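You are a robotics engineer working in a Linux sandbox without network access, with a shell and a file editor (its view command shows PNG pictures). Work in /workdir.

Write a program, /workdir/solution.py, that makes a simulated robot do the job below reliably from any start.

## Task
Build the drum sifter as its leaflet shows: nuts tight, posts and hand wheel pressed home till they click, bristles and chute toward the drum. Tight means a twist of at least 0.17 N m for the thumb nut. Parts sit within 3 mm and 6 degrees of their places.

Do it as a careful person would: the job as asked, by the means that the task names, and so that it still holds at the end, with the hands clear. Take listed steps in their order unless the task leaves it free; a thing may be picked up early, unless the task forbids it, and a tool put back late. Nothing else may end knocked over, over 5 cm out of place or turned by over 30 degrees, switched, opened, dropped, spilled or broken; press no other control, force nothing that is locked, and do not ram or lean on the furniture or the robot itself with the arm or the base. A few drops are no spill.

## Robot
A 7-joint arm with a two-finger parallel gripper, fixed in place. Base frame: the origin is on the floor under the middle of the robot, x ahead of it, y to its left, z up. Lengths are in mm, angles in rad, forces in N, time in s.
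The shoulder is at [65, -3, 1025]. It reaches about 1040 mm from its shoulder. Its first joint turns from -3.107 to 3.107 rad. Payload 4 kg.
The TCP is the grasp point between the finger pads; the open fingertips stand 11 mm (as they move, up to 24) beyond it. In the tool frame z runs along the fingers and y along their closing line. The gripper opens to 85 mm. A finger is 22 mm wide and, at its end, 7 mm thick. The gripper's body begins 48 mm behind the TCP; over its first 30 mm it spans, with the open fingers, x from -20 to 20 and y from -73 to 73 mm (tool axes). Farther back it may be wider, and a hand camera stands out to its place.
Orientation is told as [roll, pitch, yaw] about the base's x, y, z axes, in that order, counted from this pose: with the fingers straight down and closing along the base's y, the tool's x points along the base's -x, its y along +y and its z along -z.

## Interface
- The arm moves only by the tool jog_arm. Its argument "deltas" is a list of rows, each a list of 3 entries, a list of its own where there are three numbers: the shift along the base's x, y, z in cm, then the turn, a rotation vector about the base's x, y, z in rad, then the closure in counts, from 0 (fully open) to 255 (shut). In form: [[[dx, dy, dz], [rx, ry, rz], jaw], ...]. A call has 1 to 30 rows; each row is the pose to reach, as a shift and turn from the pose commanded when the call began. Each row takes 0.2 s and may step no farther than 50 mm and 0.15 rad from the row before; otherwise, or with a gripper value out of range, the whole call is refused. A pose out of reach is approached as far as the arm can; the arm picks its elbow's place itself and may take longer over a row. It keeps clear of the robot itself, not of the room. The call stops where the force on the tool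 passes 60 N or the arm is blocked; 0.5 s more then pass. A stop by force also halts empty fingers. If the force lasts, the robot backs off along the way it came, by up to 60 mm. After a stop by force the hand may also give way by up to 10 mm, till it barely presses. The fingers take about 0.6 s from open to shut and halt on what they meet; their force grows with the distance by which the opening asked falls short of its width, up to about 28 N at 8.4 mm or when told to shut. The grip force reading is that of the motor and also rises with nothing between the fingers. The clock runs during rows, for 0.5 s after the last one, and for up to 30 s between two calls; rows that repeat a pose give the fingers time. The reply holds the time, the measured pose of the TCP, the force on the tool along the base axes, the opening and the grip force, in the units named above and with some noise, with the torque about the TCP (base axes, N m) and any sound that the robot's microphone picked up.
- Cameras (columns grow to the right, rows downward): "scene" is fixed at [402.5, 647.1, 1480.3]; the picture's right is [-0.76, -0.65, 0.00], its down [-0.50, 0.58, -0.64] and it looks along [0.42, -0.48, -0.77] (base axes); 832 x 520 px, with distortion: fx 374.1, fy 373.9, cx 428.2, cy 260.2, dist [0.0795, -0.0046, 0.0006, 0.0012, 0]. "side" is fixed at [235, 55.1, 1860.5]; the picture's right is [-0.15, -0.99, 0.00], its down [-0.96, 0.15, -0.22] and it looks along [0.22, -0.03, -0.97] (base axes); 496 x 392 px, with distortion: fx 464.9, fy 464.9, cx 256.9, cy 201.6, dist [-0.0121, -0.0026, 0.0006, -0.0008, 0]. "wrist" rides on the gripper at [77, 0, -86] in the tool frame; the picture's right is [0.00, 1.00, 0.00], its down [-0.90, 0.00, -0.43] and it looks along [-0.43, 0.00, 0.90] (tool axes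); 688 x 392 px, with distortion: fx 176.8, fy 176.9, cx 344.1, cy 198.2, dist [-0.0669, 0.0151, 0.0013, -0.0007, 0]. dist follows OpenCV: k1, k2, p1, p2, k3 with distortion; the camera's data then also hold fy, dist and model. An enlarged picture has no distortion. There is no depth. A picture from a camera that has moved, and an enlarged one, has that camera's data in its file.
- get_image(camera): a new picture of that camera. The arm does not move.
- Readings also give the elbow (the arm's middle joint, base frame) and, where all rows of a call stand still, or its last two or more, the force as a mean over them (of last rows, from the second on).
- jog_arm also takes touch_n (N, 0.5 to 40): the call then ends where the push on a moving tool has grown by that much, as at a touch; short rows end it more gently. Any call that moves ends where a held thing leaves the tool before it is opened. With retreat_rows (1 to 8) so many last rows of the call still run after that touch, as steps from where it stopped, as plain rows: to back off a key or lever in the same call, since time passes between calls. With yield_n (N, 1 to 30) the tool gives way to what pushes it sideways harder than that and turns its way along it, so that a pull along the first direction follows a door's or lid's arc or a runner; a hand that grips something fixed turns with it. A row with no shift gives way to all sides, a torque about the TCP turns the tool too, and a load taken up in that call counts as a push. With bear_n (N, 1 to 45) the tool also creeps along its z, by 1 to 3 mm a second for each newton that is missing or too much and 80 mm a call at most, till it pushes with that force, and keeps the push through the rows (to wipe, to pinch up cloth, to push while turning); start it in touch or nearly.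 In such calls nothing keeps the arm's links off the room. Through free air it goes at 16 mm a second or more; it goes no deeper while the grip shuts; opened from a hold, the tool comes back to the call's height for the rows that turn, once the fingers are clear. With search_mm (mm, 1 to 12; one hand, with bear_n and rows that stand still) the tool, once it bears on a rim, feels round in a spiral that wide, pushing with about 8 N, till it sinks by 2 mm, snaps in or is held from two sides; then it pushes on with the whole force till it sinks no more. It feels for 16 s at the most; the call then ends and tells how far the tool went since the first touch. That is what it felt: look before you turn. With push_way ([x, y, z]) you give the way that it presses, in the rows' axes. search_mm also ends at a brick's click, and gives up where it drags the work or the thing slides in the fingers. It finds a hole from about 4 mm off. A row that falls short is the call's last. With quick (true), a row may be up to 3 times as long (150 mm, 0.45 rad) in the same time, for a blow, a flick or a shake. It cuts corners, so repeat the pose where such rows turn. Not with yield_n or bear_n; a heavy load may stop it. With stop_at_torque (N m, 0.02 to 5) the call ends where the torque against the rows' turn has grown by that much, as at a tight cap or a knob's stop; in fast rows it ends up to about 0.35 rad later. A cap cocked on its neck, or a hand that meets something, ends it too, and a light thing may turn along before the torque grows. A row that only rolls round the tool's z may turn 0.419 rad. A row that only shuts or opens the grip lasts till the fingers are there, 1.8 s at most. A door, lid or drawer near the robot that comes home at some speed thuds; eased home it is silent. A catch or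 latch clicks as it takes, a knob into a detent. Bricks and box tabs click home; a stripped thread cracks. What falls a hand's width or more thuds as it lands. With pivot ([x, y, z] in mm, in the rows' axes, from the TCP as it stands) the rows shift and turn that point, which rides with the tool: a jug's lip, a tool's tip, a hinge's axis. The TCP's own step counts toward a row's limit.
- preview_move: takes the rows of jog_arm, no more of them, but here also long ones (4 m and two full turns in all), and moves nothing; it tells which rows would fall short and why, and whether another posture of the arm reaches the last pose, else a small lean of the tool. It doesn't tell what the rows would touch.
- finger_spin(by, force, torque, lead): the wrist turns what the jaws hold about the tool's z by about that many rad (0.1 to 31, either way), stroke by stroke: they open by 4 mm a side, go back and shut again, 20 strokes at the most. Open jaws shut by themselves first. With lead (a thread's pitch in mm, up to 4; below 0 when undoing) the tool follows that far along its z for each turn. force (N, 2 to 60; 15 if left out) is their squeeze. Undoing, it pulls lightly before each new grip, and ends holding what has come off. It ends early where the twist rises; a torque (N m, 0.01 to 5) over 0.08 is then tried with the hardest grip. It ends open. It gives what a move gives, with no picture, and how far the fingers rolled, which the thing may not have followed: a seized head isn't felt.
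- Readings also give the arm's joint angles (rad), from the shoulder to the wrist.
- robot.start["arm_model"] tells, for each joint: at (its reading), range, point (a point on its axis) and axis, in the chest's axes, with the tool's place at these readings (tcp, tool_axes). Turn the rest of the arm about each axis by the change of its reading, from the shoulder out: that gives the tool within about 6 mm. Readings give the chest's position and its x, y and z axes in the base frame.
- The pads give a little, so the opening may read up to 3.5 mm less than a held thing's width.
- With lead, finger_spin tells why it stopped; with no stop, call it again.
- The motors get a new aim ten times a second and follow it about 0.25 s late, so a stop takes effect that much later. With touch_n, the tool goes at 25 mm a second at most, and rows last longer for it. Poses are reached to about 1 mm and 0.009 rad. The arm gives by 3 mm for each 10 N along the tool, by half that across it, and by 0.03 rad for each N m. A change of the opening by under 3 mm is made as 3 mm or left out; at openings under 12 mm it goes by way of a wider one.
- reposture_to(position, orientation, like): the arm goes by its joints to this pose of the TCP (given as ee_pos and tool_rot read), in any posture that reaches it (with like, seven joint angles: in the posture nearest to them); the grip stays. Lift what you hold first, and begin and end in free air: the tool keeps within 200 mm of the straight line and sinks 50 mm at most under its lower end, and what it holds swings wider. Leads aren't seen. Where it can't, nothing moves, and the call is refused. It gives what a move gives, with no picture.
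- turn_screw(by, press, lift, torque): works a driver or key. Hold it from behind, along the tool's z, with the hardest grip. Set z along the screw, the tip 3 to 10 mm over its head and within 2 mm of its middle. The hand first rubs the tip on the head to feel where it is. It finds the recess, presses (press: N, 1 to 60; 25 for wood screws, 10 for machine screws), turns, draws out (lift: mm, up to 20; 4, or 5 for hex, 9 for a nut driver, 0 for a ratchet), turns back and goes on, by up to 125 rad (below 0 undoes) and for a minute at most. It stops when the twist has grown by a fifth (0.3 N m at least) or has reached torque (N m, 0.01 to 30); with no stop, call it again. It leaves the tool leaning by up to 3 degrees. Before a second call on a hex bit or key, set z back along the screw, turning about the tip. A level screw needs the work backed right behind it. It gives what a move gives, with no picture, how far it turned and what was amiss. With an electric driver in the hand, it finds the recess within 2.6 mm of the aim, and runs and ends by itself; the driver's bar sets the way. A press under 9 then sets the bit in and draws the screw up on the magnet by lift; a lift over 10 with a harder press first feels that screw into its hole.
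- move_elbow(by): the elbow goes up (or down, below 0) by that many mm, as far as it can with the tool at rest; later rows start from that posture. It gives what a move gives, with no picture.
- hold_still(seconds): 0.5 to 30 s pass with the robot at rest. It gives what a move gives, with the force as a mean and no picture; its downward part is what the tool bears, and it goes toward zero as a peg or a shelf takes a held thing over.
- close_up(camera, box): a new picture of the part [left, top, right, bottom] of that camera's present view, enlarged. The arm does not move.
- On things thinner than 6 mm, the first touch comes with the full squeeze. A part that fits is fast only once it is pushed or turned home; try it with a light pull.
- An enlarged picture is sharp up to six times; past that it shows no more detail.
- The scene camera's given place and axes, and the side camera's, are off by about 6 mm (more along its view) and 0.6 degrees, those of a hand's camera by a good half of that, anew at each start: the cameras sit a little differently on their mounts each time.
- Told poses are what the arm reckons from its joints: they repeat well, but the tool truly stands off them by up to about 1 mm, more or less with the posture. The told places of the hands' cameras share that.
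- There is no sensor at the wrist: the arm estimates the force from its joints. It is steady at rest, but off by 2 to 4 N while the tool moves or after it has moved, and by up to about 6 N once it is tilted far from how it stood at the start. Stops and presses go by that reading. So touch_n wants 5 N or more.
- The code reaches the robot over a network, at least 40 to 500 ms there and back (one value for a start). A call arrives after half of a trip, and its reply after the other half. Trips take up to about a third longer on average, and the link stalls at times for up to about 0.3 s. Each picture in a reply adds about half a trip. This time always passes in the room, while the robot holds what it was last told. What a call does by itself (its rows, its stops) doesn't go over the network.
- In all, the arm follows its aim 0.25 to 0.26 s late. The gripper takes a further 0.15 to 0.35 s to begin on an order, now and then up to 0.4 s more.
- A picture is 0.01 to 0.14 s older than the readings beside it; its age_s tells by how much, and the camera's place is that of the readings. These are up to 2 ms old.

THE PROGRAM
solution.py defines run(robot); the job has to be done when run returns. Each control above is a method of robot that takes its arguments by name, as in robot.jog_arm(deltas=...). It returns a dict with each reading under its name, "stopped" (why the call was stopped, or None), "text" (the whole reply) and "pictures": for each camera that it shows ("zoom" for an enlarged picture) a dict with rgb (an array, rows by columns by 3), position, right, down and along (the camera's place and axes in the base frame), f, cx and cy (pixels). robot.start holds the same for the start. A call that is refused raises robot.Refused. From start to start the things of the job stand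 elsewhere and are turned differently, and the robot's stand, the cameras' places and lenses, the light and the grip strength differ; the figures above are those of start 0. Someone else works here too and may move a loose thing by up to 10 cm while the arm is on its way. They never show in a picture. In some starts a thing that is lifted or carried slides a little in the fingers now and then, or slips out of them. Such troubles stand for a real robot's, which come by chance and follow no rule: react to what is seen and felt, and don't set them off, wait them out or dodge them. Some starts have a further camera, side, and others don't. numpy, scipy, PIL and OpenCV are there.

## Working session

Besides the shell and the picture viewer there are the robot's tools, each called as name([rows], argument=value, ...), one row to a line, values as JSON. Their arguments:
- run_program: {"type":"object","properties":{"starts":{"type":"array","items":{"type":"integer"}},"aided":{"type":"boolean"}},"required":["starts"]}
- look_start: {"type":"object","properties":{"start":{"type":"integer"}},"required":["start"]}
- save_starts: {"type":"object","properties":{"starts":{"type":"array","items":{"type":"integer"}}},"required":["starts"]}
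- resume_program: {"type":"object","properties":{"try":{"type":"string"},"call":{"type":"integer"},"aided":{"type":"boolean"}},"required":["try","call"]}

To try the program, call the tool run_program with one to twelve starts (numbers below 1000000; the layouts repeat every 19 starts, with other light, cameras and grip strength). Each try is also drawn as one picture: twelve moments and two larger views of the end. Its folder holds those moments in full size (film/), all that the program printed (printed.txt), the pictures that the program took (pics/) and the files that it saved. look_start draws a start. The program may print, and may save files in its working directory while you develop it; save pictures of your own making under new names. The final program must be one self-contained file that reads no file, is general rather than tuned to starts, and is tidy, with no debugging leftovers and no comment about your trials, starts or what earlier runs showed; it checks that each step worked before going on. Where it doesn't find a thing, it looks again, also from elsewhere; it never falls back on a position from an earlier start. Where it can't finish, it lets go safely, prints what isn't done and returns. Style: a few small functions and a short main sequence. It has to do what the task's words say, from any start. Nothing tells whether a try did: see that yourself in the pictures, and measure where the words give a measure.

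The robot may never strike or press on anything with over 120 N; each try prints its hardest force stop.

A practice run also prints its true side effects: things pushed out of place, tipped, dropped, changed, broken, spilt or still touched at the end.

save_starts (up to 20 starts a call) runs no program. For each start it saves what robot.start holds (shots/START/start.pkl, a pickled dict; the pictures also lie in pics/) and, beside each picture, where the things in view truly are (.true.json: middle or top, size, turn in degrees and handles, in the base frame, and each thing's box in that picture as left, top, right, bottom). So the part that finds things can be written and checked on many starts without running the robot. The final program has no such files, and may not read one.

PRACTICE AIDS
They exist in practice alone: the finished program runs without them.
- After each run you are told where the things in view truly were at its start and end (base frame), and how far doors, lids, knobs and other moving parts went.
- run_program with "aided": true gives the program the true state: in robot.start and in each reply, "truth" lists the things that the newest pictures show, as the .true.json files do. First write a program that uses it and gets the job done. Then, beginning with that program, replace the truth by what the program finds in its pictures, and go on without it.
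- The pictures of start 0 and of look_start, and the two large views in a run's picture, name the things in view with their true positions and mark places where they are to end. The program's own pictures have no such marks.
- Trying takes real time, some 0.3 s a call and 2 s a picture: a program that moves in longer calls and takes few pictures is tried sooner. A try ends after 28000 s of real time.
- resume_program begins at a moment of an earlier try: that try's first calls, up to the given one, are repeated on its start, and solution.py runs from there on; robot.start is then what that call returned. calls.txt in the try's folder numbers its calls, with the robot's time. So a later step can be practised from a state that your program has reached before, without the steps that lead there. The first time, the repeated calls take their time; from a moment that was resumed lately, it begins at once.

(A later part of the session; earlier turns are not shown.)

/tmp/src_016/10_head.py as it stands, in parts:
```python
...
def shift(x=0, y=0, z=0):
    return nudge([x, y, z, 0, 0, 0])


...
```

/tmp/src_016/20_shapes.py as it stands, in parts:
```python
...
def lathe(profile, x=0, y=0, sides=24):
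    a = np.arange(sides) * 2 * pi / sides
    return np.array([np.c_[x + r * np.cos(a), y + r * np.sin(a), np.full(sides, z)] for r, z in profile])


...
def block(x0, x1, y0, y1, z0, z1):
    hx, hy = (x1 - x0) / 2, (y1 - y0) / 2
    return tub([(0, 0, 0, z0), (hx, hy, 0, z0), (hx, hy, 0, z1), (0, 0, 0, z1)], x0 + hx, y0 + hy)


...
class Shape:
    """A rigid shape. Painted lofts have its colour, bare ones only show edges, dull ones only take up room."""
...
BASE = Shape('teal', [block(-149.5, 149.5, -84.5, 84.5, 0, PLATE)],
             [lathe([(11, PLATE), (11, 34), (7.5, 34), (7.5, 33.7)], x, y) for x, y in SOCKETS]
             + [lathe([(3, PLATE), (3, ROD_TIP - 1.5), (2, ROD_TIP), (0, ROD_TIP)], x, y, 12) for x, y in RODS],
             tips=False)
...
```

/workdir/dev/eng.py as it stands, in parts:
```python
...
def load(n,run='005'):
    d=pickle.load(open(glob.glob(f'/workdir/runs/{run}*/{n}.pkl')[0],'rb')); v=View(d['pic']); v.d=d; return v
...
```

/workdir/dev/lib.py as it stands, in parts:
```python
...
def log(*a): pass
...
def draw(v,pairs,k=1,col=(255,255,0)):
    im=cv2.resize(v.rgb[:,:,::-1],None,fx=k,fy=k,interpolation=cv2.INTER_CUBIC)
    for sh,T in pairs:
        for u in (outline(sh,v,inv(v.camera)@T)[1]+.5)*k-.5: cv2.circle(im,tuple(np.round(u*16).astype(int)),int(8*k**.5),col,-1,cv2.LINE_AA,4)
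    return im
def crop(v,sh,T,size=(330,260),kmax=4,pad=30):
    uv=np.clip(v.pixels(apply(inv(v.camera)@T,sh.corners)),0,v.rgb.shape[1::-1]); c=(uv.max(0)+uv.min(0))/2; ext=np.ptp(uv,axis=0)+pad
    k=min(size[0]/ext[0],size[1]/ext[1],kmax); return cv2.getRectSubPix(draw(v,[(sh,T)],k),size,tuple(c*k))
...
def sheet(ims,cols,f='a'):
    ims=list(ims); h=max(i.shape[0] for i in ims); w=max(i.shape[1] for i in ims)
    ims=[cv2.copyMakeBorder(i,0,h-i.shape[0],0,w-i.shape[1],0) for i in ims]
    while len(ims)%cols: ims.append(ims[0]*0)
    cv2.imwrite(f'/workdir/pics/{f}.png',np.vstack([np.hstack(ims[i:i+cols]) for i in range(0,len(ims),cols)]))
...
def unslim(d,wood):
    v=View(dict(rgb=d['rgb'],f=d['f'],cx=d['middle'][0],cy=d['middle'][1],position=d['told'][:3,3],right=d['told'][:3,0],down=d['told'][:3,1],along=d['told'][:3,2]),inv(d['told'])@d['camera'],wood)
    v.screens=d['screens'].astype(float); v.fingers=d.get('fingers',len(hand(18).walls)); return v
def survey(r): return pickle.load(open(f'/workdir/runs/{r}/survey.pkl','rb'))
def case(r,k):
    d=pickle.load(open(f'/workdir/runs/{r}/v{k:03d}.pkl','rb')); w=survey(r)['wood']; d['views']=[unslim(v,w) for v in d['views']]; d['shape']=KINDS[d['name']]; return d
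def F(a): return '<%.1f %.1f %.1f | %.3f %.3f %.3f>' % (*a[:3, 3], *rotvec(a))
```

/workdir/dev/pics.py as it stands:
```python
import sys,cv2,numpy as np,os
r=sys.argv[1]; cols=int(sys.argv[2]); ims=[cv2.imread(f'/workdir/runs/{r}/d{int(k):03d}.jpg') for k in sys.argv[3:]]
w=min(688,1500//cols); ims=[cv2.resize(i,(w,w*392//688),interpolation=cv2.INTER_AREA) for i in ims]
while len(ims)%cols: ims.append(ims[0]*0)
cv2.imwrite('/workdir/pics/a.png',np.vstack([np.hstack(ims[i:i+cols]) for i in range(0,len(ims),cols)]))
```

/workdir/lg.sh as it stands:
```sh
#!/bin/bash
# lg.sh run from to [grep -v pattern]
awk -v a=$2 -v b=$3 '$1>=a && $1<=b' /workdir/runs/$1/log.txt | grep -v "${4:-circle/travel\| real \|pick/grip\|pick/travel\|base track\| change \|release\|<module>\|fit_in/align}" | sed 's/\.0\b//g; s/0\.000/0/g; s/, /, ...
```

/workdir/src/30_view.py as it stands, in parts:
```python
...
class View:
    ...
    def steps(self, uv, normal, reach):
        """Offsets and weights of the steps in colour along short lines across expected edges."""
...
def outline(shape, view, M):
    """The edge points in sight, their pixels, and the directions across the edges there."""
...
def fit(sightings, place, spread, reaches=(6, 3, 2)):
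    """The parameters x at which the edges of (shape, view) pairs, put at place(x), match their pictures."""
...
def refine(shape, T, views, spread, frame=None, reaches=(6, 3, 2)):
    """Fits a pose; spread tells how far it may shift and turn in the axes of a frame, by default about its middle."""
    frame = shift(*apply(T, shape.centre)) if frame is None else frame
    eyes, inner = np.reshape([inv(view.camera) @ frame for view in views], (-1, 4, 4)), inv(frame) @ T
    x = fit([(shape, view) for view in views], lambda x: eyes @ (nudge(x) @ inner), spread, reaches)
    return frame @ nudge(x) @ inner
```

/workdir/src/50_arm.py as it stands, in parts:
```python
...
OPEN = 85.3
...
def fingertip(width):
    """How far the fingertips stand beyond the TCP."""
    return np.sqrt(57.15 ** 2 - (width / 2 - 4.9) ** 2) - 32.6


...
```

```bash
cd /workdir; grep -h 'coarse\|fine' runs/017_start*/log.txt | cut -c1-110; python3 - <<'E'
import json,glob
for f in glob.glob('shots/12/pics/*.true.json')[:1]:
    for t in json.load(open(f))['things']: print({k:v for k,v in t.items() if k!='box'})
E
cd dev; cat > c1.py <<'E'
from lib import *
r='017_start12'; s=survey(r); V=[unslim(v,s['wood']) for v in pickle.load(open(f'/workdir/runs/{r}/calib.pkl','rb'))[:6]]
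for v in V: v.camera=v.told@s['mount']
sheet([draw(v,[(BASE,s['base'])],1.1) for v in V],2)
E
OMP_NUM_THREADS=1 python3 c1.py
```

```text
   51 coarse <-3.5 2.5 5.6 | -0.005 0.003 0.003> <527.1 143.8 734.1 | -0.000 0.000 -1.573>
  120 fine <-2.7 3.4 1.8 | -0.007 -0.003 0.000> <525.7 143.7 738.9 | -0.000 0.000 -1.574>
   51 coarse <-1.0 -2.6 2.0 | 0.000 0.002 -0.003> <526.2 44.1 731.8 | 0.000 0.000 -1.571>
  118 fine <-1.5 0.5 -3.1 | 0.001 0.000 -0.004> <525.4 43.8 738.7 | 0.000 0.000 -1.571>
   53 coarse <0.8 1.6 2.4 | 0.001 0.001 0.008> <576.3 146.2 735.5 | -0.000 0.000 -1.572>
  121 fine <0.9 3.4 -0.4 | 0.001 0.000 0.007> <575.8 146.2 739.1 | -0.000 0.000 -1.570>
   48 coarse <-3.5 -6.7 -1.8 | 0.002 0.010 0.000> <574.8 45.9 731.6 | 0.000 0.000 -1.571>
  105 fine <-3.4 -2.9 -7.9 | 0.003 0.007 -0.000> <573.8 45.5 739.3 | 0.000 0.000 -1.571>
   48 coarse <2.1 0.8 1.3 | -0.005 0.003 0.002> <576.7 145.7 739.7 | 0.000 0.000 -1.570>
  114 fine <2.2 0.6 2.1 | -0.005 0.002 0.003> <576.5 145.8 739.1 | 0.000 0.000 -1.571>
{'name': 'long catch pan', 'centre': [350.0, 228.0, 755.0], 'size': [124.0, 100.0, 30.0], 'yaw': -11.0, 'tilt': 0, 'foot_top_z': [740.0, 770.0]}
{'name': 'short catch pan', 'centre': [346.0, 91.0, 755.0], 'size': [60.0, 100.0, 30.0], 'yaw': -105.0, 'tilt': 0, 'foot_top_z': [740.0, 770.0]}
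{'name': 'drum stand', 'centre': [541.0, 519.0, 799.0], 'size': [18.0, 80.0, 100.0], 'yaw': -85.0, 'tilt': 0, 'foot_top_z': [749.0, 849.0]}
{'name': 'axle keeper', 'centre': [588.0, 354.0, 755.0], 'size': [18.0, 80.0, 12.0], 'yaw': 83.0, 'tilt': 0, 'foot_top_z': [749.0, 761.0]}
{'name': 'drum stand', 'centre': [546.0, 469.0, 799.0], 'size': [18.0, 80.0, 100.0], 'yaw': -85.0, 'tilt': 0, 'foot_top_z': [749.0, 849.0]}
{'name': 'axle keeper', 'centre': [446.0, 383.0, 755.0], 'size': [18.0, 80.0, 12.0], 'yaw': 74.0, 'tilt': 0, 'foot_top_z': [749.0, 761.0]}
{'name': 'mesh drum', 'centre': [341.0, -132.0, 802.0], 'size': [104.0, 104.0, 296.0], 'yaw': -172.0, 'tilt': 90, 'foot_top_z': [741.0, 863.0]}
{'name': 'drum brush', 'centre': [483.0, -100.0, 758.0], 'size': [148.0, 44.0, 18.0], 'yaw': -91.0, 'tilt': 0, 'foot_top_z': [749.0, 767.0]}
{'name': 'feed hopper', 'centre': [332.0, 444.0, 787.0], 'size': [56.0, 144.0, 78.0], 'yaw': -8.0, 'tilt': 0, 'foot_top_z': [748.0, 826.0]}
{'name': 'thumb nut', 'centre': [722.0, 429.0, 747.0], 'size': [23.0, 23.0, 15.0], 'yaw': -152.0, 'tilt': 0, 'foot_top_z': [740.0, 755.0]}
{'name': 'thumb nut', 'centre': [508.0, 588.0, 747.0], 'size': [23.0, 23.0, 15.0], 'yaw': 6.0, 'tilt': 0, 'foot_top_z': [740.0, 755.0]}
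{'name': 'thumb nut', 'centre': [665.0, 381.0, 747.0], 'size': [23.0, 23.0, 15.0], 'yaw': -77.0, 'tilt': 0, 'foot_top_z': [740.0, 755.0]}
{'name': 'thumb nut', 'centre': [395.0, 611.0, 747.0], 'size': [23.0, 23.0, 15.0], 'yaw': -164.0, 'tilt': 0, 'foot_top_z': [740.0, 755.0]}
{'name': 'hand wheel', 'centre': [464.0, -261.0, 752.0], 'size': [48.0, 48.0, 25.0], 'yaw': 175.0, 'tilt': 0, 'foot_top_z': [740.0, 765.0]}
{'name': 'metal post', 'centre': [590.0, -52.0, 824.0], 'size': [14.0, 14.0, 150.0], 'yaw': -91.0, 'tilt': 0, 'foot_top_z': [749.0, 899.0]}
{'name': 'metal post', 'centre': [589.0, -102.0, 824.0], 'size': [14.0, 14.0, 150.0], 'yaw': -91.0, 'tilt': 0, 'foot_top_z': [749.0, 899.0]}
```

View /workdir/pics/a.png

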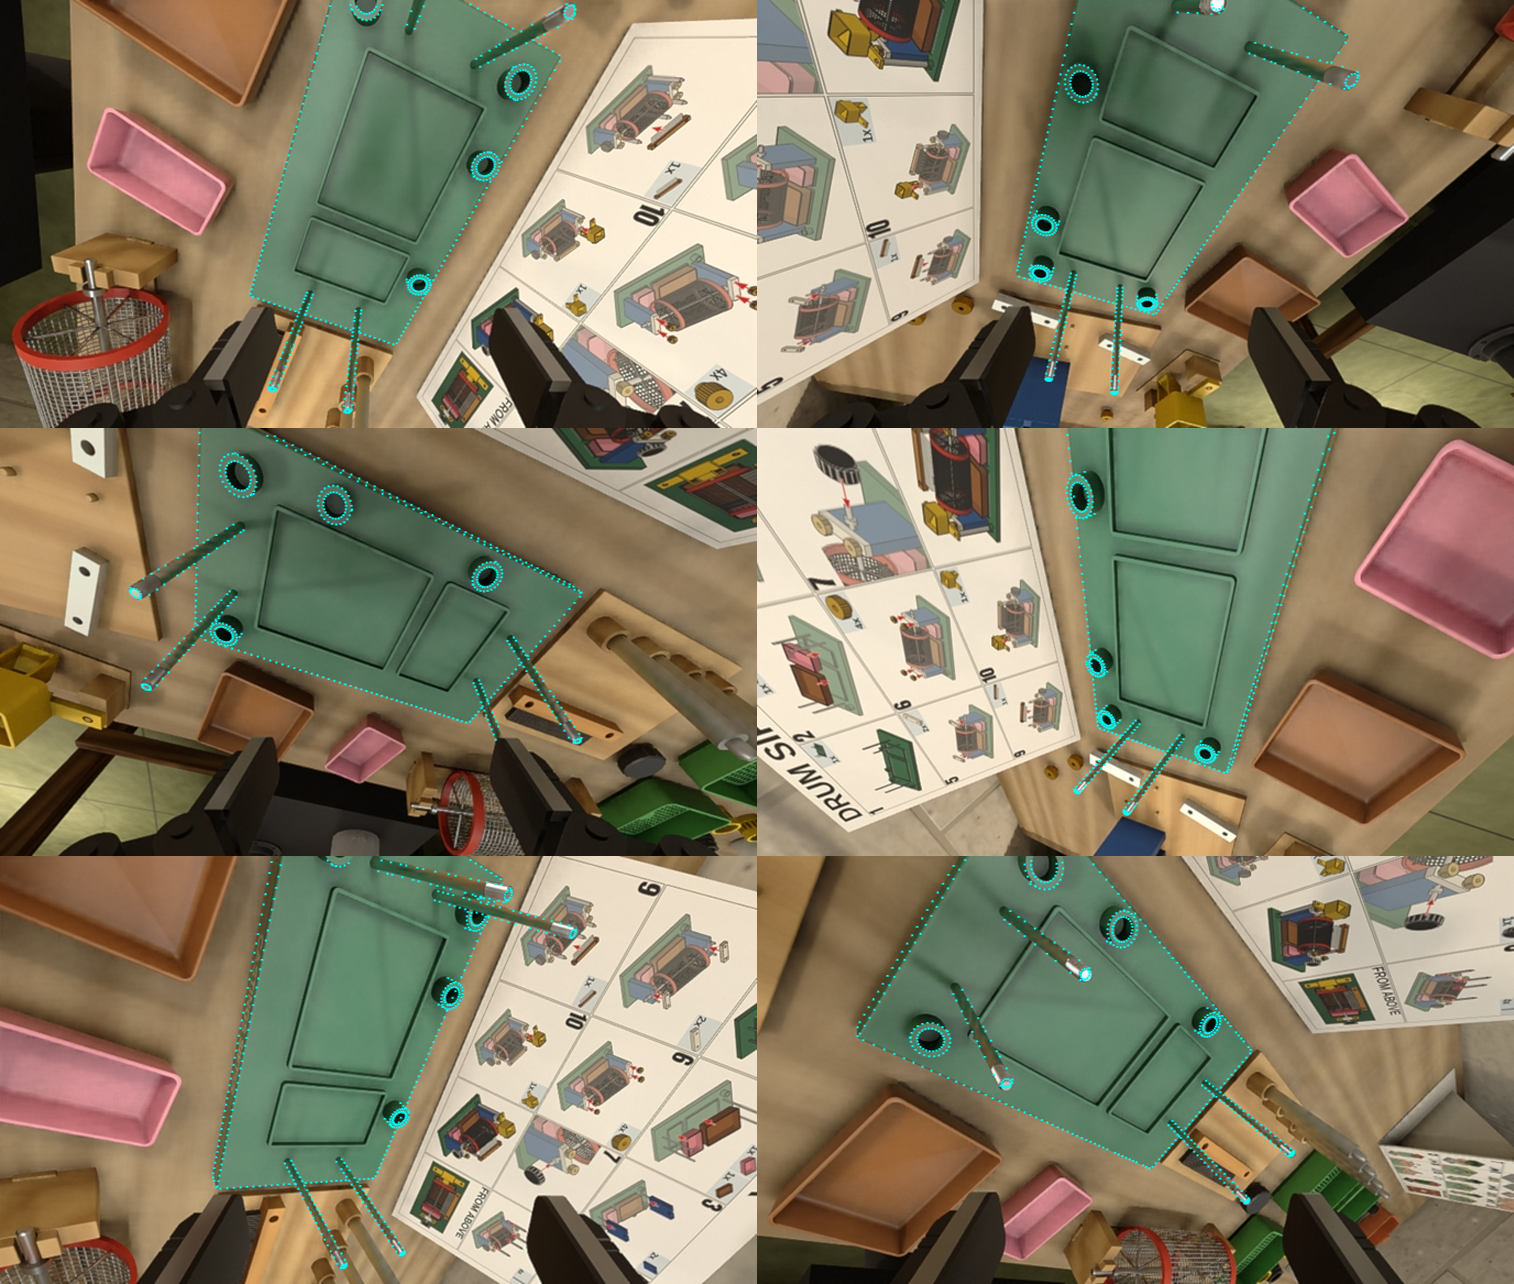

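```bash
cd /workdir/dev; cat > c2.py <<'E'
from lib import *
ims=[]
def pads(h=OPEN/2,t=fingertip(OPEN),x=11,d=7): return Shape('black',[block(-x,x,h,h+d,t-37,t),block(-x,x,-h-d,-h,t-37,t)])
P=pads()
for r in ['015_start3','016_start3','017_start3','015_start5','016_start5','016_start12','017_start12','017_start13','017_start14','017_start17']:
    s=survey(r); V=[unslim(v,s['wood']) for v in pickle.load(open(f'/workdir/runs/{r}/calib.pkl','rb'))[:6]]
    for v in V: v.screens=v.screens[:0]
    M=inv(s['mount'])@inv(s['camera'])
    x=fit([(P,v) for v in V],lambda x:[M@shift(*x)]*6,[3,3,3],(14,9,6,3,2))
    print(r,F(s['mount']),'base',F(s['base'])[:19],'pads',x)
    if r in('017_start3','017_start12'):
        v=V[1]; v.camera=inv(M@shift(*x)); ims.append(draw(v,[(P,np.eye(4))],3)[750:,400:1700])
sheet(ims,1)
E
OMP_NUM_THREADS=1 python3 c2.py
```

```text
015_start3 <2.1 0.4 1.9 | -0.005 0.003 0.002> base <576.4 145.8 739.3  pads [-1.533 -0.038  1.317]
016_start3 <2.4 0.7 1.8 | -0.005 0.002 0.002> base <576.4 145.6 739.7  pads [-1.683  0.191  1.09 ]
017_start3 <2.2 0.6 2.1 | -0.005 0.002 0.003> base <576.5 145.8 739.1  pads [-1.664 -0.037  1.487]
015_start5 <-0.3 2.2 -7.3 | 0.001 0.001 0.001> base <524.2 -4.9 739.2 | pads [0.338 0.695 0.859]
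016_start5 <-0.5 2.3 -7.2 | 0.001 0.001 0.001> base <524.3 -5.0 739.3 | pads [0.193 0.498 0.941]
016_start12 <-3.2 2.9 3.0 | -0.006 -0.000 -0.000> base <525.8 144.2 737.2  pads [-2.066 -1.207  1.117]
017_start12 <-2.7 3.4 1.8 | -0.007 -0.003 0.000> base <525.7 143.7 738.9  pads [-2.1   -1.063 -0.292]
017_start13 <-1.5 0.5 -3.1 | 0.001 0.000 -0.004> base <525.4 43.8 738.7 | pads [-0.64  -1.223  0.986]
017_start14 <0.9 3.4 -0.4 | 0.001 0.000 0.007> base <575.8 146.2 739.1  pads [-1.455  0.829  0.975]
017_start17 <-3.4 -2.9 -7.9 | 0.003 0.007 -0.000> base <573.8 45.5 739.3 | pads [0.381 0.378 0.643]
```

View /workdir/pics/a.png

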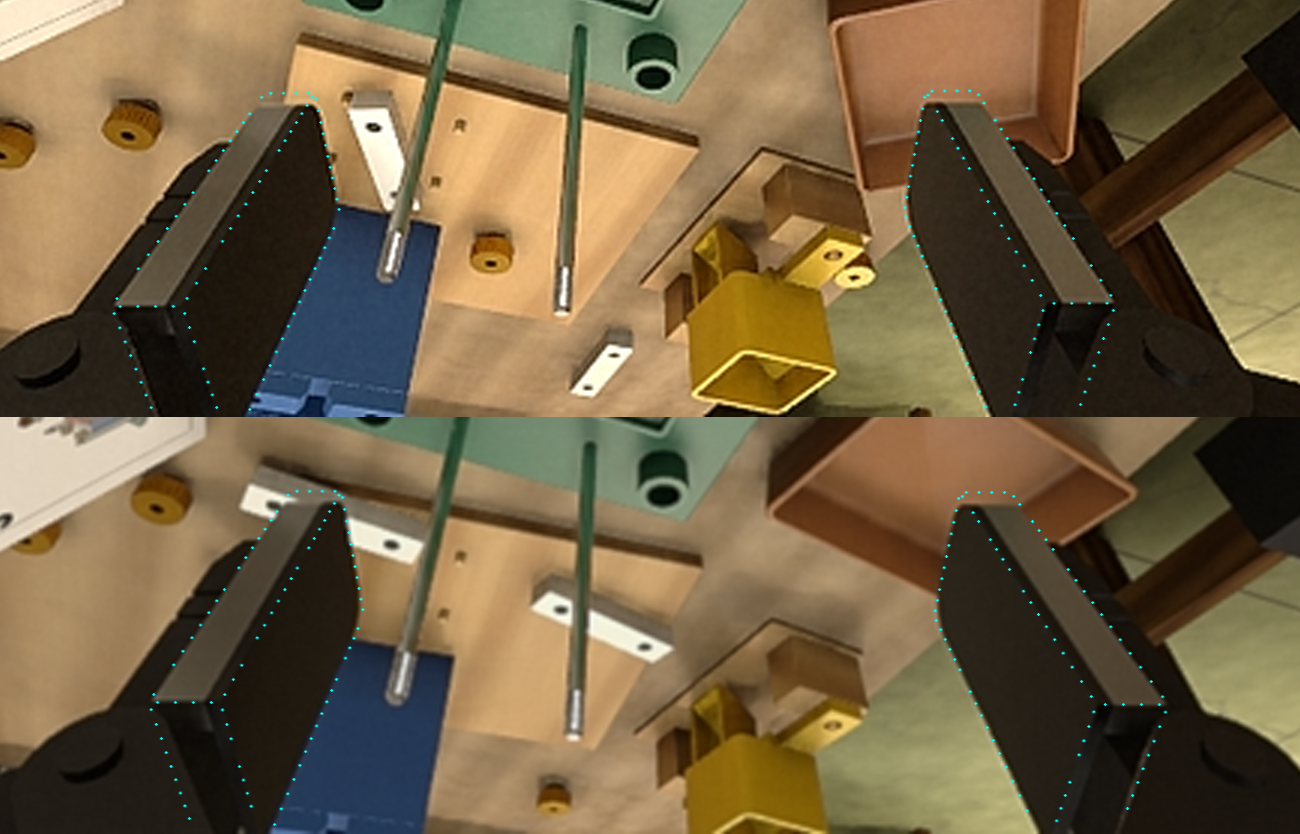

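```bash
cd /workdir/dev; cat > c3.py <<'E'
from lib import *
R=['017_start3','016_start5','017_start12','017_start13','017_start14','017_start17']
data=[]
for r in R:
    s=survey(r); V=[unslim(v,s['wood']) for v in pickle.load(open(f'/workdir/runs/{r}/calib.pkl','rb'))[:3]]
    for v in V: v.screens=v.screens[:0]
    data.append((inv(s['mount'])@inv(s['camera']),V))
def match(sh,v,M,sig=.6):
    p,uv,n=outline(sh,v,M)
    if len(p)<3: return 0
    o,w=v.steps(uv,n,3); return (w*np.exp(-.5*(o/sig)**2)).max(1).mean()
def pads(p):
    h,t,L,x,d=p; return Shape('black',[block(-x,x,h,h+d,t-L,t),block(-x,x,-h-d,-h,t-L,t)])
def score(p,show=False):
    P=pads(p); S=[];X=[]
    for M,V in data:
        best=None
        for x0 in ([0,0,0],[-1.5,0,-1.5]):
            x=x0+fit([(P,v) for v in V],lambda x:[M@shift(*(x+x0))]*3,[3,3,3],(9,5,3,2)); s=np.mean([match(P,v,M@shift(*x)) for v in V])
            if best is None or s>best[0]: best=(s,x)
        S.append(best[0]); X.append(best[1])
    if show: print(np.array(X),np.mean(X,0),np.array(S))
    return np.mean(S)
p=np.array([42.65,fingertip(OPEN),37,11,7]); best=score(p)
for step in (1,.5,.25):
  for k in (2,3,4,0,2):
    for sg in (1,-1):
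        while True:
            q=p.copy(); q[k]+=sg*step; s=score(q)
            if s<=best: break
            p,best=q,s
  print(p,best,flush=True)
score(p,True)
P=pads(p); M,V=data[0]; v=V[1]; x=fit([(P,v)],lambda x:[M@shift(*x)],[3,3,3],(9,5,3,2)); v.camera=inv(M@shift(*x)); sheet([draw(v,[(P,np.eye(4))],3)[750:,400:1700]],1)
E
time OMP_NUM_THREADS=1 python3 c3.py
```

```text
[43.65  10.308 38.    11.     7.   ] 0.6315194303496723
[43.15  10.308 37.5   11.     7.   ] 0.6448528686980931
[43.15  10.308 37.5   11.     6.75 ] 0.6706718328122544
[[-2.268 -0.067  2.628]
 [-0.392  0.468  2.062]
 [-2.662 -1.05   0.811]
 [-1.217 -1.203  2.129]
 [-2.02   0.812  2.108]
 [-0.252  0.402  1.814]] [-1.469 -0.106  1.925] [0.723 0.664 0.663 0.642 0.676 0.656]
real	0m11.220s
user	0m10.850s
sys	0m0.233s
```

View /workdir/pics/a.png

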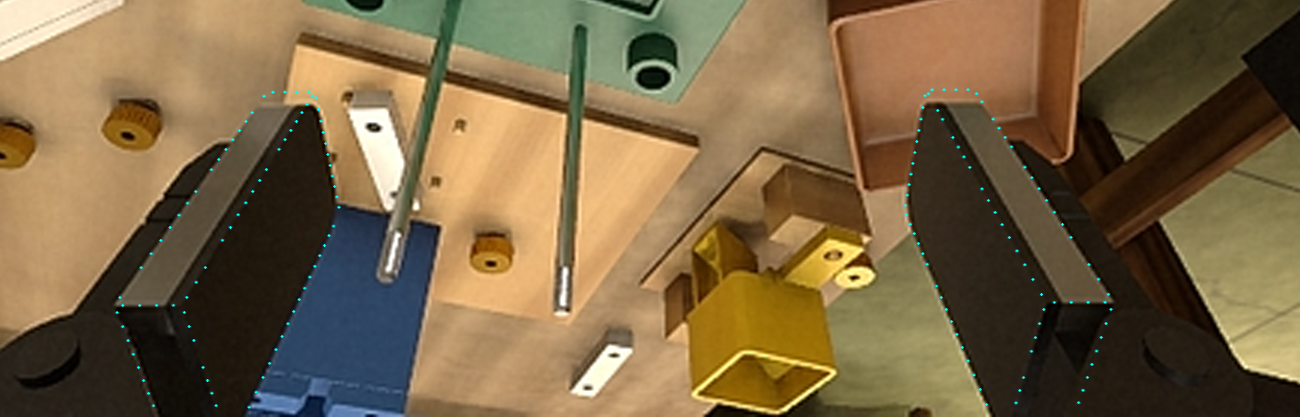

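```bash
cd /workdir/dev; cat > c4.py <<'E'
from lib import *
R=['017_start3','016_start5','017_start12','017_start13','017_start14','017_start17']
data=[]
for r in R:
    s=survey(r); V=[unslim(v,s['wood']) for v in pickle.load(open(f'/workdir/runs/{r}/calib.pkl','rb'))[:6:2]]
    for v in V: v.camera=v.told@s['mount']; data.append([v,s['base']])
def errs(sh,v,M):
    p,uv,n=outline(sh,v,M); o,w=v.steps(uv,n,3); k=(w*np.exp(-.5*(o/1.5)**2)).argmax(1); i=np.arange(len(k))
    return p,o[i,k],w[i,k]
def base(p):
    hx,hy,pl,sr,si,sz,rr,rz,b0,sx,sy,tx,ty,ry=p
    return Shape('teal',[block(-hx,hx,-hy,hy,b0,pl)],[lathe([(sr,pl),(sr,sz),(si,sz),(si,sz-.3)],x,y) for x,y in [(-sx,sy),(-sx,-sy),(-tx,ty),(tx,ty)]]+[lathe([(rr,pl),(rr,rz-1.5),(2,rz),(0,rz)],x,y,12) for x in(-120,120) for y in(-ry,ry)],tips=False)
def score(p,upd=False):
    B=base(p); S=[]
    for d in data:
        v,T=d; T=refine(B,T,[v],[1,1,1,.003,.003,.003],reaches=(4,2)); _,o,w=errs(B,v,inv(v.camera)@T); S.append((w*np.exp(-.5*(o/.6)**2)).mean())
        if upd: d[1]=T
    return np.mean(S)
p=np.array([149.5,84.5,18,11,7.5,34,3,142.5,0,120,60,60,68,27]); best=score(p,True); print(best)
for step in (1,.5,.25):
  for k in range(len(p)):
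    for sg in (1,-1):
        while True:
            q=p.copy(); q[k]+=sg*step; s=score(q)
            if s<=best+1e-3: break
            p,best=q,s
  best=score(p,True); print(p,best,flush=True)
print(np.array([T[2,3] for v,T in data]))
B=base(p); sheet([crop(v,Shape('teal',[block(90,150,-40,80,0,143)]),T,(700,600),4) if 0 else draw(v,[(B,T)],2) for v,T in data[:2]],1)
E
time OMP_NUM_THREADS=1 python3 c4.py
```

```text
0.6719141973817214
[149.5  84.5  18.   11.    7.5  34.    3.  142.5  -1.  120.   60.   60.   68.   27. ] 0.6757003775935716
[149.5  84.5  18.   11.    7.   34.    3.  142.5  -1.  120.   60.   60.   68.   27. ] 0.6930159479260705
[149.5   84.25  18.    11.     7.25  34.     3.   142.5   -1.   120.    60.    60.    68.    27.  ] 0.7038877087640711
[739.41  738.665 739.436 739.533 739.246 739.729 738.95  738.835 740.307 738.751 738.824 738.364 739.496 739.053 739.504 739.393 739.042 739.572]
real	0m20.320s
user	0m19.649s
sys	0m0.212s
```

View /workdir/pics/a.png

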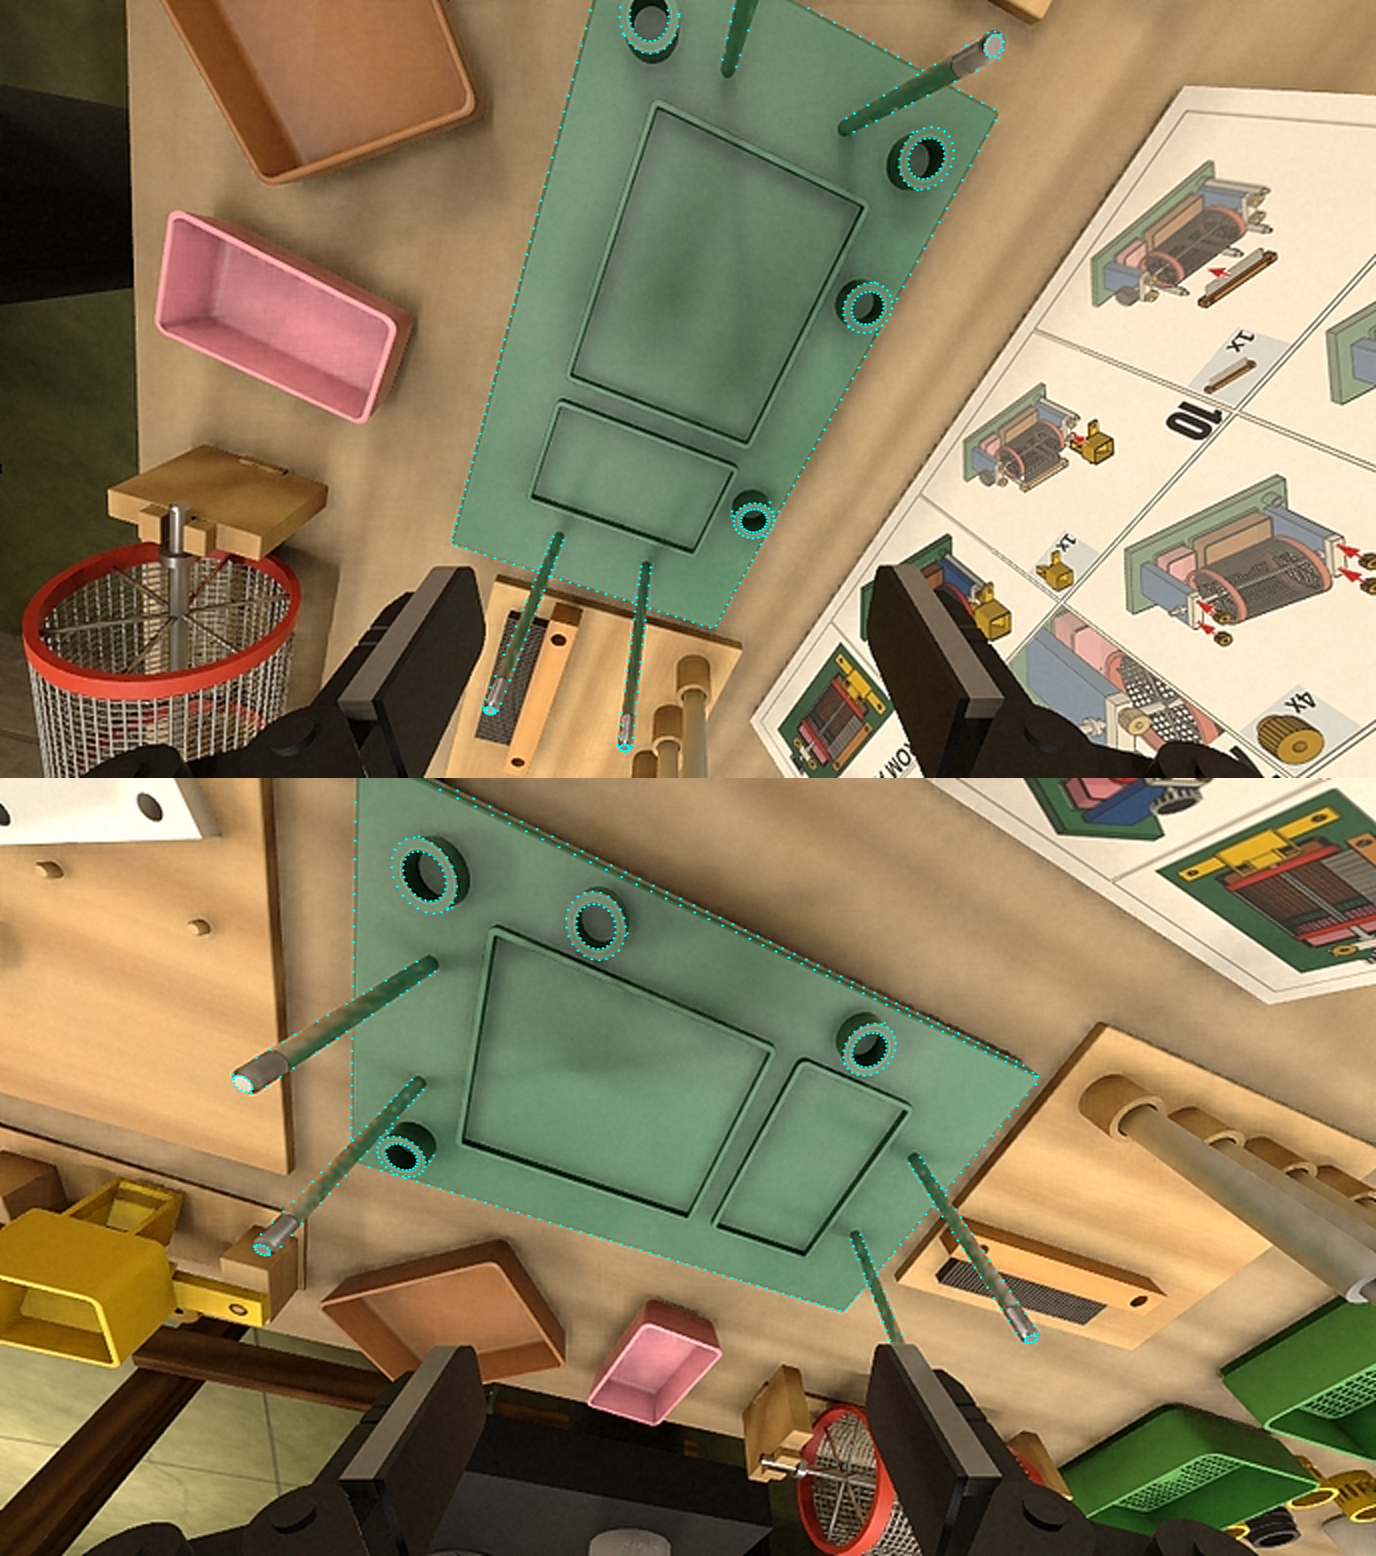

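```bash
cd /workdir/dev; cat > c5.py <<'E'
from lib import *
import re
COR={'017_start3':[-1.66,0,1.49],'017_start12':[-2.1,-1.06,-.29],'017_start17':[.38,.38,.64]}
def cases(name):
    out=[]
    for r,c in COR.items():
        s=survey(r); mount=inv(inv(s['mount'])@inv(s['camera'])@shift(*c)); mount=inv(s['camera'])@mount
        for l in open(f'/workdir/runs/{r}/log.txt'):
            m=re.search(r'found %s (\S+) .*pics \[(\d+)'%name,l)
            if m:
                d=case(r,int(m[2])); T,sc=max(d['found'],key=lambda f:f[1])
                for v in d['views']: v.camera=v.told@mount; v.hue=v.log=v.log
                if sc>.2 and T[2,2]>.97 and T[2,3]<743: out.append((m[1],T,d['views']))
    return out
def errs(sh,v,M):
    p,uv,n=outline(sh,v,M); o,w=v.steps(uv,n,3); return (w*np.exp(-.5*(o/1.)**2)).max(1).mean()
def test(sh,C):
    Z=[];S=[]
    for k,T,V in C:
        T=shift(T[0,3],T[1,3],740); T=refine(sh,T,V,[3,3,6,0,0,0],reaches=(8,5,3,2)); Z.append((k=='hover',T[2,3]-740)); S.append(np.mean([errs(sh,v,inv(v.camera)@T) for v in V]))
    Z=np.array(Z); return 'hover %.1f+-%.1f pair %.1f+-%.1f match %.3f'%(Z[Z[:,0]==1,1].mean(),Z[Z[:,0]==1,1].std(),Z[Z[:,0]==0,1].mean(),Z[Z[:,0]==0,1].std(),np.mean(S))
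C=cases('nut')[:30]; print(len(C))
for R,b,h in [(11.1,3,5),(11,3,5),(11.25,3,5),(11.4,3,5),(11.25,3.15,5),(11.25,2.85,5),(11.25,3,4),(11.25,3,6),(11.25,3,3)]:
    print(R,b,h,test(Shape('yellow',[lathe([(b,.3),(b,0),(6.5,0),(6.5,h),(R,h),(R,15),(b,15),(b,14.7)],sides=36)]),C))
C=cases('wheel'); print(len(C))
for R,f,c,h in [(23.3,21,2,7),(23,21,2,7),(23,21.5,1.5,7),(23,22,1,7),(23.5,21.5,1.5,7),(23,21.5,1.5,9),(23,21.5,1.5,5),(24,22,2,7)]:
    print(R,f,c,h,test(Shape('black',[lathe([(0,0),(9,0),(9,h),(f,h),(R,h+c),(R,25-c),(f,25),(0,25)],sides=36)]),C))
E
time OMP_NUM_THREADS=1 python3 c5.py; cd ..; ./lg.sh 017_start13 121 477 '' 170 | grep -v 'pick \|straighten' | head -40
```

```text
30
11.1 3 5 hover 7.3+-2.3 pair -0.4+-2.2 match 0.581
11 3 5 hover 8.5+-2.9 pair -0.4+-2.2 match 0.568
11.25 3 5 hover 5.4+-2.0 pair -0.4+-2.3 match 0.599
11.4 3 5 hover 3.8+-0.8 pair -0.4+-2.4 match 0.616
11.25 3.15 5 hover 4.9+-1.8 pair -0.3+-2.1 match 0.625
11.25 2.85 5 hover 5.1+-1.8 pair -0.8+-1.9 match 0.563
11.25 3 4 hover 5.0+-1.6 pair -0.4+-2.3 match 0.583
11.25 3 6 hover 6.3+-2.0 pair -0.3+-2.2 match 0.592
11.25 3 3 hover 5.3+-1.6 pair -0.4+-2.2 match 0.568
2
23.3 21 2 7 hover 6.8+-0.0 pair 0.8+-0.0 match 0.537
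23 21 2 7 hover 8.6+-0.0 pair 0.8+-0.0 match 0.615
23 21.5 1.5 7 hover 6.6+-0.0 pair 1.7+-0.0 match 0.622
23 22 1 7 hover -0.5+-0.0 pair 1.9+-0.0 match 0.479
23.5 21.5 1.5 7 hover 4.0+-0.0 pair 1.0+-0.0 match 0.630
23 21.5 1.5 9 hover 6.7+-0.0 pair 1.8+-0.0 match 0.615
23 21.5 1.5 5 hover 6.6+-0.0 pair 2.0+-0.0 match 0.639
24 22 2 7 hover 0.0+-0.0 pair 0.9+-0.0 match 0.818
  155 found post 115 [0.42,0.42] <608.3 -306 746.6 | 0 0 0.674> moved [-0.3,-0,0.1] pics [0,1]
  155 offset post 470 -10.1 0 False
  155 plan 0 w 14 gc 0 lean [0,0] q [[0,1.2,1.7,1],[0,1,0,1.4]]
  164 found post hover [0.5] <608.7 -305.7 746.6 | 0 0 0.936> moved [0.4,0.2,0] pics [2]
  172 goal 3.2e-05
  179   . align/travel [587.6,116.3,937.4] F [-0.6,0.1,-1.4] w 13.6 q [-0.6,0.4,1.2,0.7] 
  181   . align/travel [585.7,163.5,914] F [-0.5,-0.9,-1.2] w 13.6 q [-0.7,0.5,1.2,0.9] 
  181 hold 0 0.31/0.26 <-1.4 0.4 -0.2 | 0 -0.005 -0> pic 4
  183 hold 0 0.29/0.24 <-0.4 -0 -0 | -0 -0.003 -0> pic 6
  189   . click/advance [585.3,164.9,871.3] F [-1.6,-1.7,1.3] w 13.6 q [-0.7,0.5,1.1,0.9] stopped in row 16 TOUCH
  190   . click/advance [585,165,871.2] F [-1.5,-1.2,7.7] w 13.6 q [-0.7,0.5,1.1,0.9] 
  192   . click/advance [585.4,165.1,871] F [-2,-3,14] w 13.6 q [-0.7,0.5,1.1,0.9] 
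  194   . fit_in [584.4,165.2,891] F [-0.7,-1.4,-2.2] w 13.6 q [-0.7,0.5,1.2,0.9] 
  194 goal 0625
  201   . align/travel [585.9,162.2,913.6] F [-1.3,-0.1,-1.2] w 13.6 q [0.4,-0.3,1.2,-1.1] 
  201 hold 0 0.42/0.36 <0.6 0.1 0.4 | 0.004 0.013 -0> pic 8
  203 hold 0 0.44/0.38 <-0.4 -0.1 0.2 | 0.001 0.002 0> pic 10
  209   . click/advance [586.3,163.2,871.3] F [-0.5,-0.4,4.6] w 13.6 q [0.4,-0.3,1.1,-1.1] 
  210   . click/advance [586.7,163.1,871.1] F [-2.4,-0.3,10.8] w 13.6 q [0.4,-0.3,1.1,-1.1] 
  211   . click/advance [586.1,164.7,870.3] F [-4,-0.7,15.1] w 13.6 q [0.4,-0.3,1.1,-1.1] heard: snap
  221 found post 115 [0.39,0.38] <585.8 163.6 757 | 0 -0 -1.745> moved [0.5,-1.9,1.6] pics [11,12]
  221 offset post 0.569 0.331 0 True
  221 ==== PART post <-120 -60 18 | 0 0 0>
  229 found post 115 [0.41,0.37] <608.4 -206.3 748.1 | -0 0 -1.198> moved [0,-0.1,0.9] pics [13,14]
  229 offset post 397 -8.6 0 False
  229 plan 0 w 14 gc 0 lean [0,0] q [[0,1.1,1.6,1.2],[0,0.8,1.2,1.8]]
  237 found post hover [0.56] <608.2 -206.6 748.1 | 0 0 1.159> moved [-0.2,-0.3,0] pics [15]
  245 goal 0232
  253   . align/travel [466,164.1,913.7] F [-1.7,-0.2,-0.1] w 14 q [-0.5,0.3,1,0.4] 
  254   . align/travel [464.9,164.1,914.9] F [-1.4,1.1,-2.4] w 14 q [-0.5,0.3,1,0.4] 
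  254 hold 0 0.16/0.14 <-1.6 0.8 0.4 | 0.004 -0.012 -0> pic 17
  256 hold 0 0.19/0.16 <-2 1.4 0.1 | 0.003 -0.011 -0> pic 19
  260   . click/advance [465.8,163.4,887.8] F [-1.5,-1.3,1.9] w 14 q [-0.5,0.3,0.9,0.4] stopped in row 9 TOUCH
  262   . fit_in [466,162.8,899.5] F [-0.5,-0.9,-1.4] w 14 q [-0.5,0.3,0.9,0.4] 
  262 goal 0232
  266   . align/travel [466.3,164,914] F [0.4,0.2,-0.9] w 14 q [-0.4,0.2,1,1] 
  266 hold 0 0.24/0.21 <-2 0.1 0.1 | 0.001 -0.008 0> pic 21
  268 hold 2 0.21/0.28 <-73.1 1.5 37.9 | 0.005 -0.236 -0.019> pic 23
  268 goal 0.466
  275   . align/travel [495.6,112.6,967.5] F [-0.4,-0.3,-0.2] w 14 q [0.5,0.1,1,-1.4] 
real	0m6.579s
user	0m5.765s
sys	0m0.600s
```

```bash
cd /workdir/dev; python3 pics.py 017_start13 3 4 8 17 21 23 15; cd ..; ./lg.sh 017_start14 121 477 '' 170 | grep -v 'pick \|straighten' | head -24
```

```text
  121 fine <0.9 3.4 -0.4 | 0.001 0 0.007> <575.8 146.2 739.1 | -0 0 -1.570>
  121 found drum None [0.62] <382.2 -105 801 | -0 -0 -1.414> moved  pics []
  121 found long pan None [0.64] <402.6 252.1 738.5 | -0 0 0.137> moved  pics []
  121 found brush None [0.66] <569.9 -134.2 746.4 | 0 0 -1.660> moved  pics []
  121 found hopper None [0.63] <408.8 568.6 757.3 | -0.727 -0.086 -2.855> moved  pics []
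  121 found stand None [0.56] <592.4 473.1 749.3 | 0.009 -0.006 1.628> moved  pics []
  121 found stand None [0.58] <590 522.4 848.7 | -2.167 -2.274 -0> moved  pics []
  121 found short pan None [0.69] <379.5 136.4 738.7 | -0 0 -1.797> moved  pics []
  121 found keeper None [0.63] <532.7 595.4 751.1 | -2.733 1.549 -0> moved  pics []
  121 found keeper None [0.66] <689.5 367.1 750.4 | -0.106 3.140 0> moved  pics []
  121 found wheel None [0.5] <530.1 -251.5 749.1 | -0.057 -0.039 0.245> moved  pics []
  121 found nut None [0.75] <696.3 191.9 738.8 | 0 0 -2.944> moved  pics []
  121 found nut None [0.72] <479.2 424.9 747.8 | -0 -0 2.525> moved  pics []
  121 found nut None [0.72] <772.4 425.2 738.3 | -0 0 -2.618> moved  pics []
  121 found nut None [0.69] <533.3 423.7 748.2 | -0 0 -2.606> moved  pics []
  121 found post None [0.69] <653.7 -241.2 747.1 | -0 -0 2.378> moved  pics []
  121 found post None [0.64] <666.9 -91.7 746.9 | 0 -0 1.916> moved  pics []
  121 found post None [0.64] <662.6 -141.5 747 | 0 -0 2.073> moved  pics []
  121 found post None [0.62] <658.2 -191.3 746.9 | 0 -0 1.747> moved  pics []
  121 ==== PART post <-120 60 18 | 0 0 0>
  158 found post 115 [0.41,0.42] <653.7 -241.3 747.9 | 0 0 2.384> moved [-0.1,-0,0.9] pics [0,1]
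  158 offset post 508 -9.2 0 False
  158 plan 0 w 14 gc 0 lean [0,0] q [[-0,1.3,0.4,0.9],[0,1.3,0.2,1]]
  164 found post hover [0.64] <653.7 -241.2 748 | 0 0 2.384> moved [0,0.1,0] pics [2]
```

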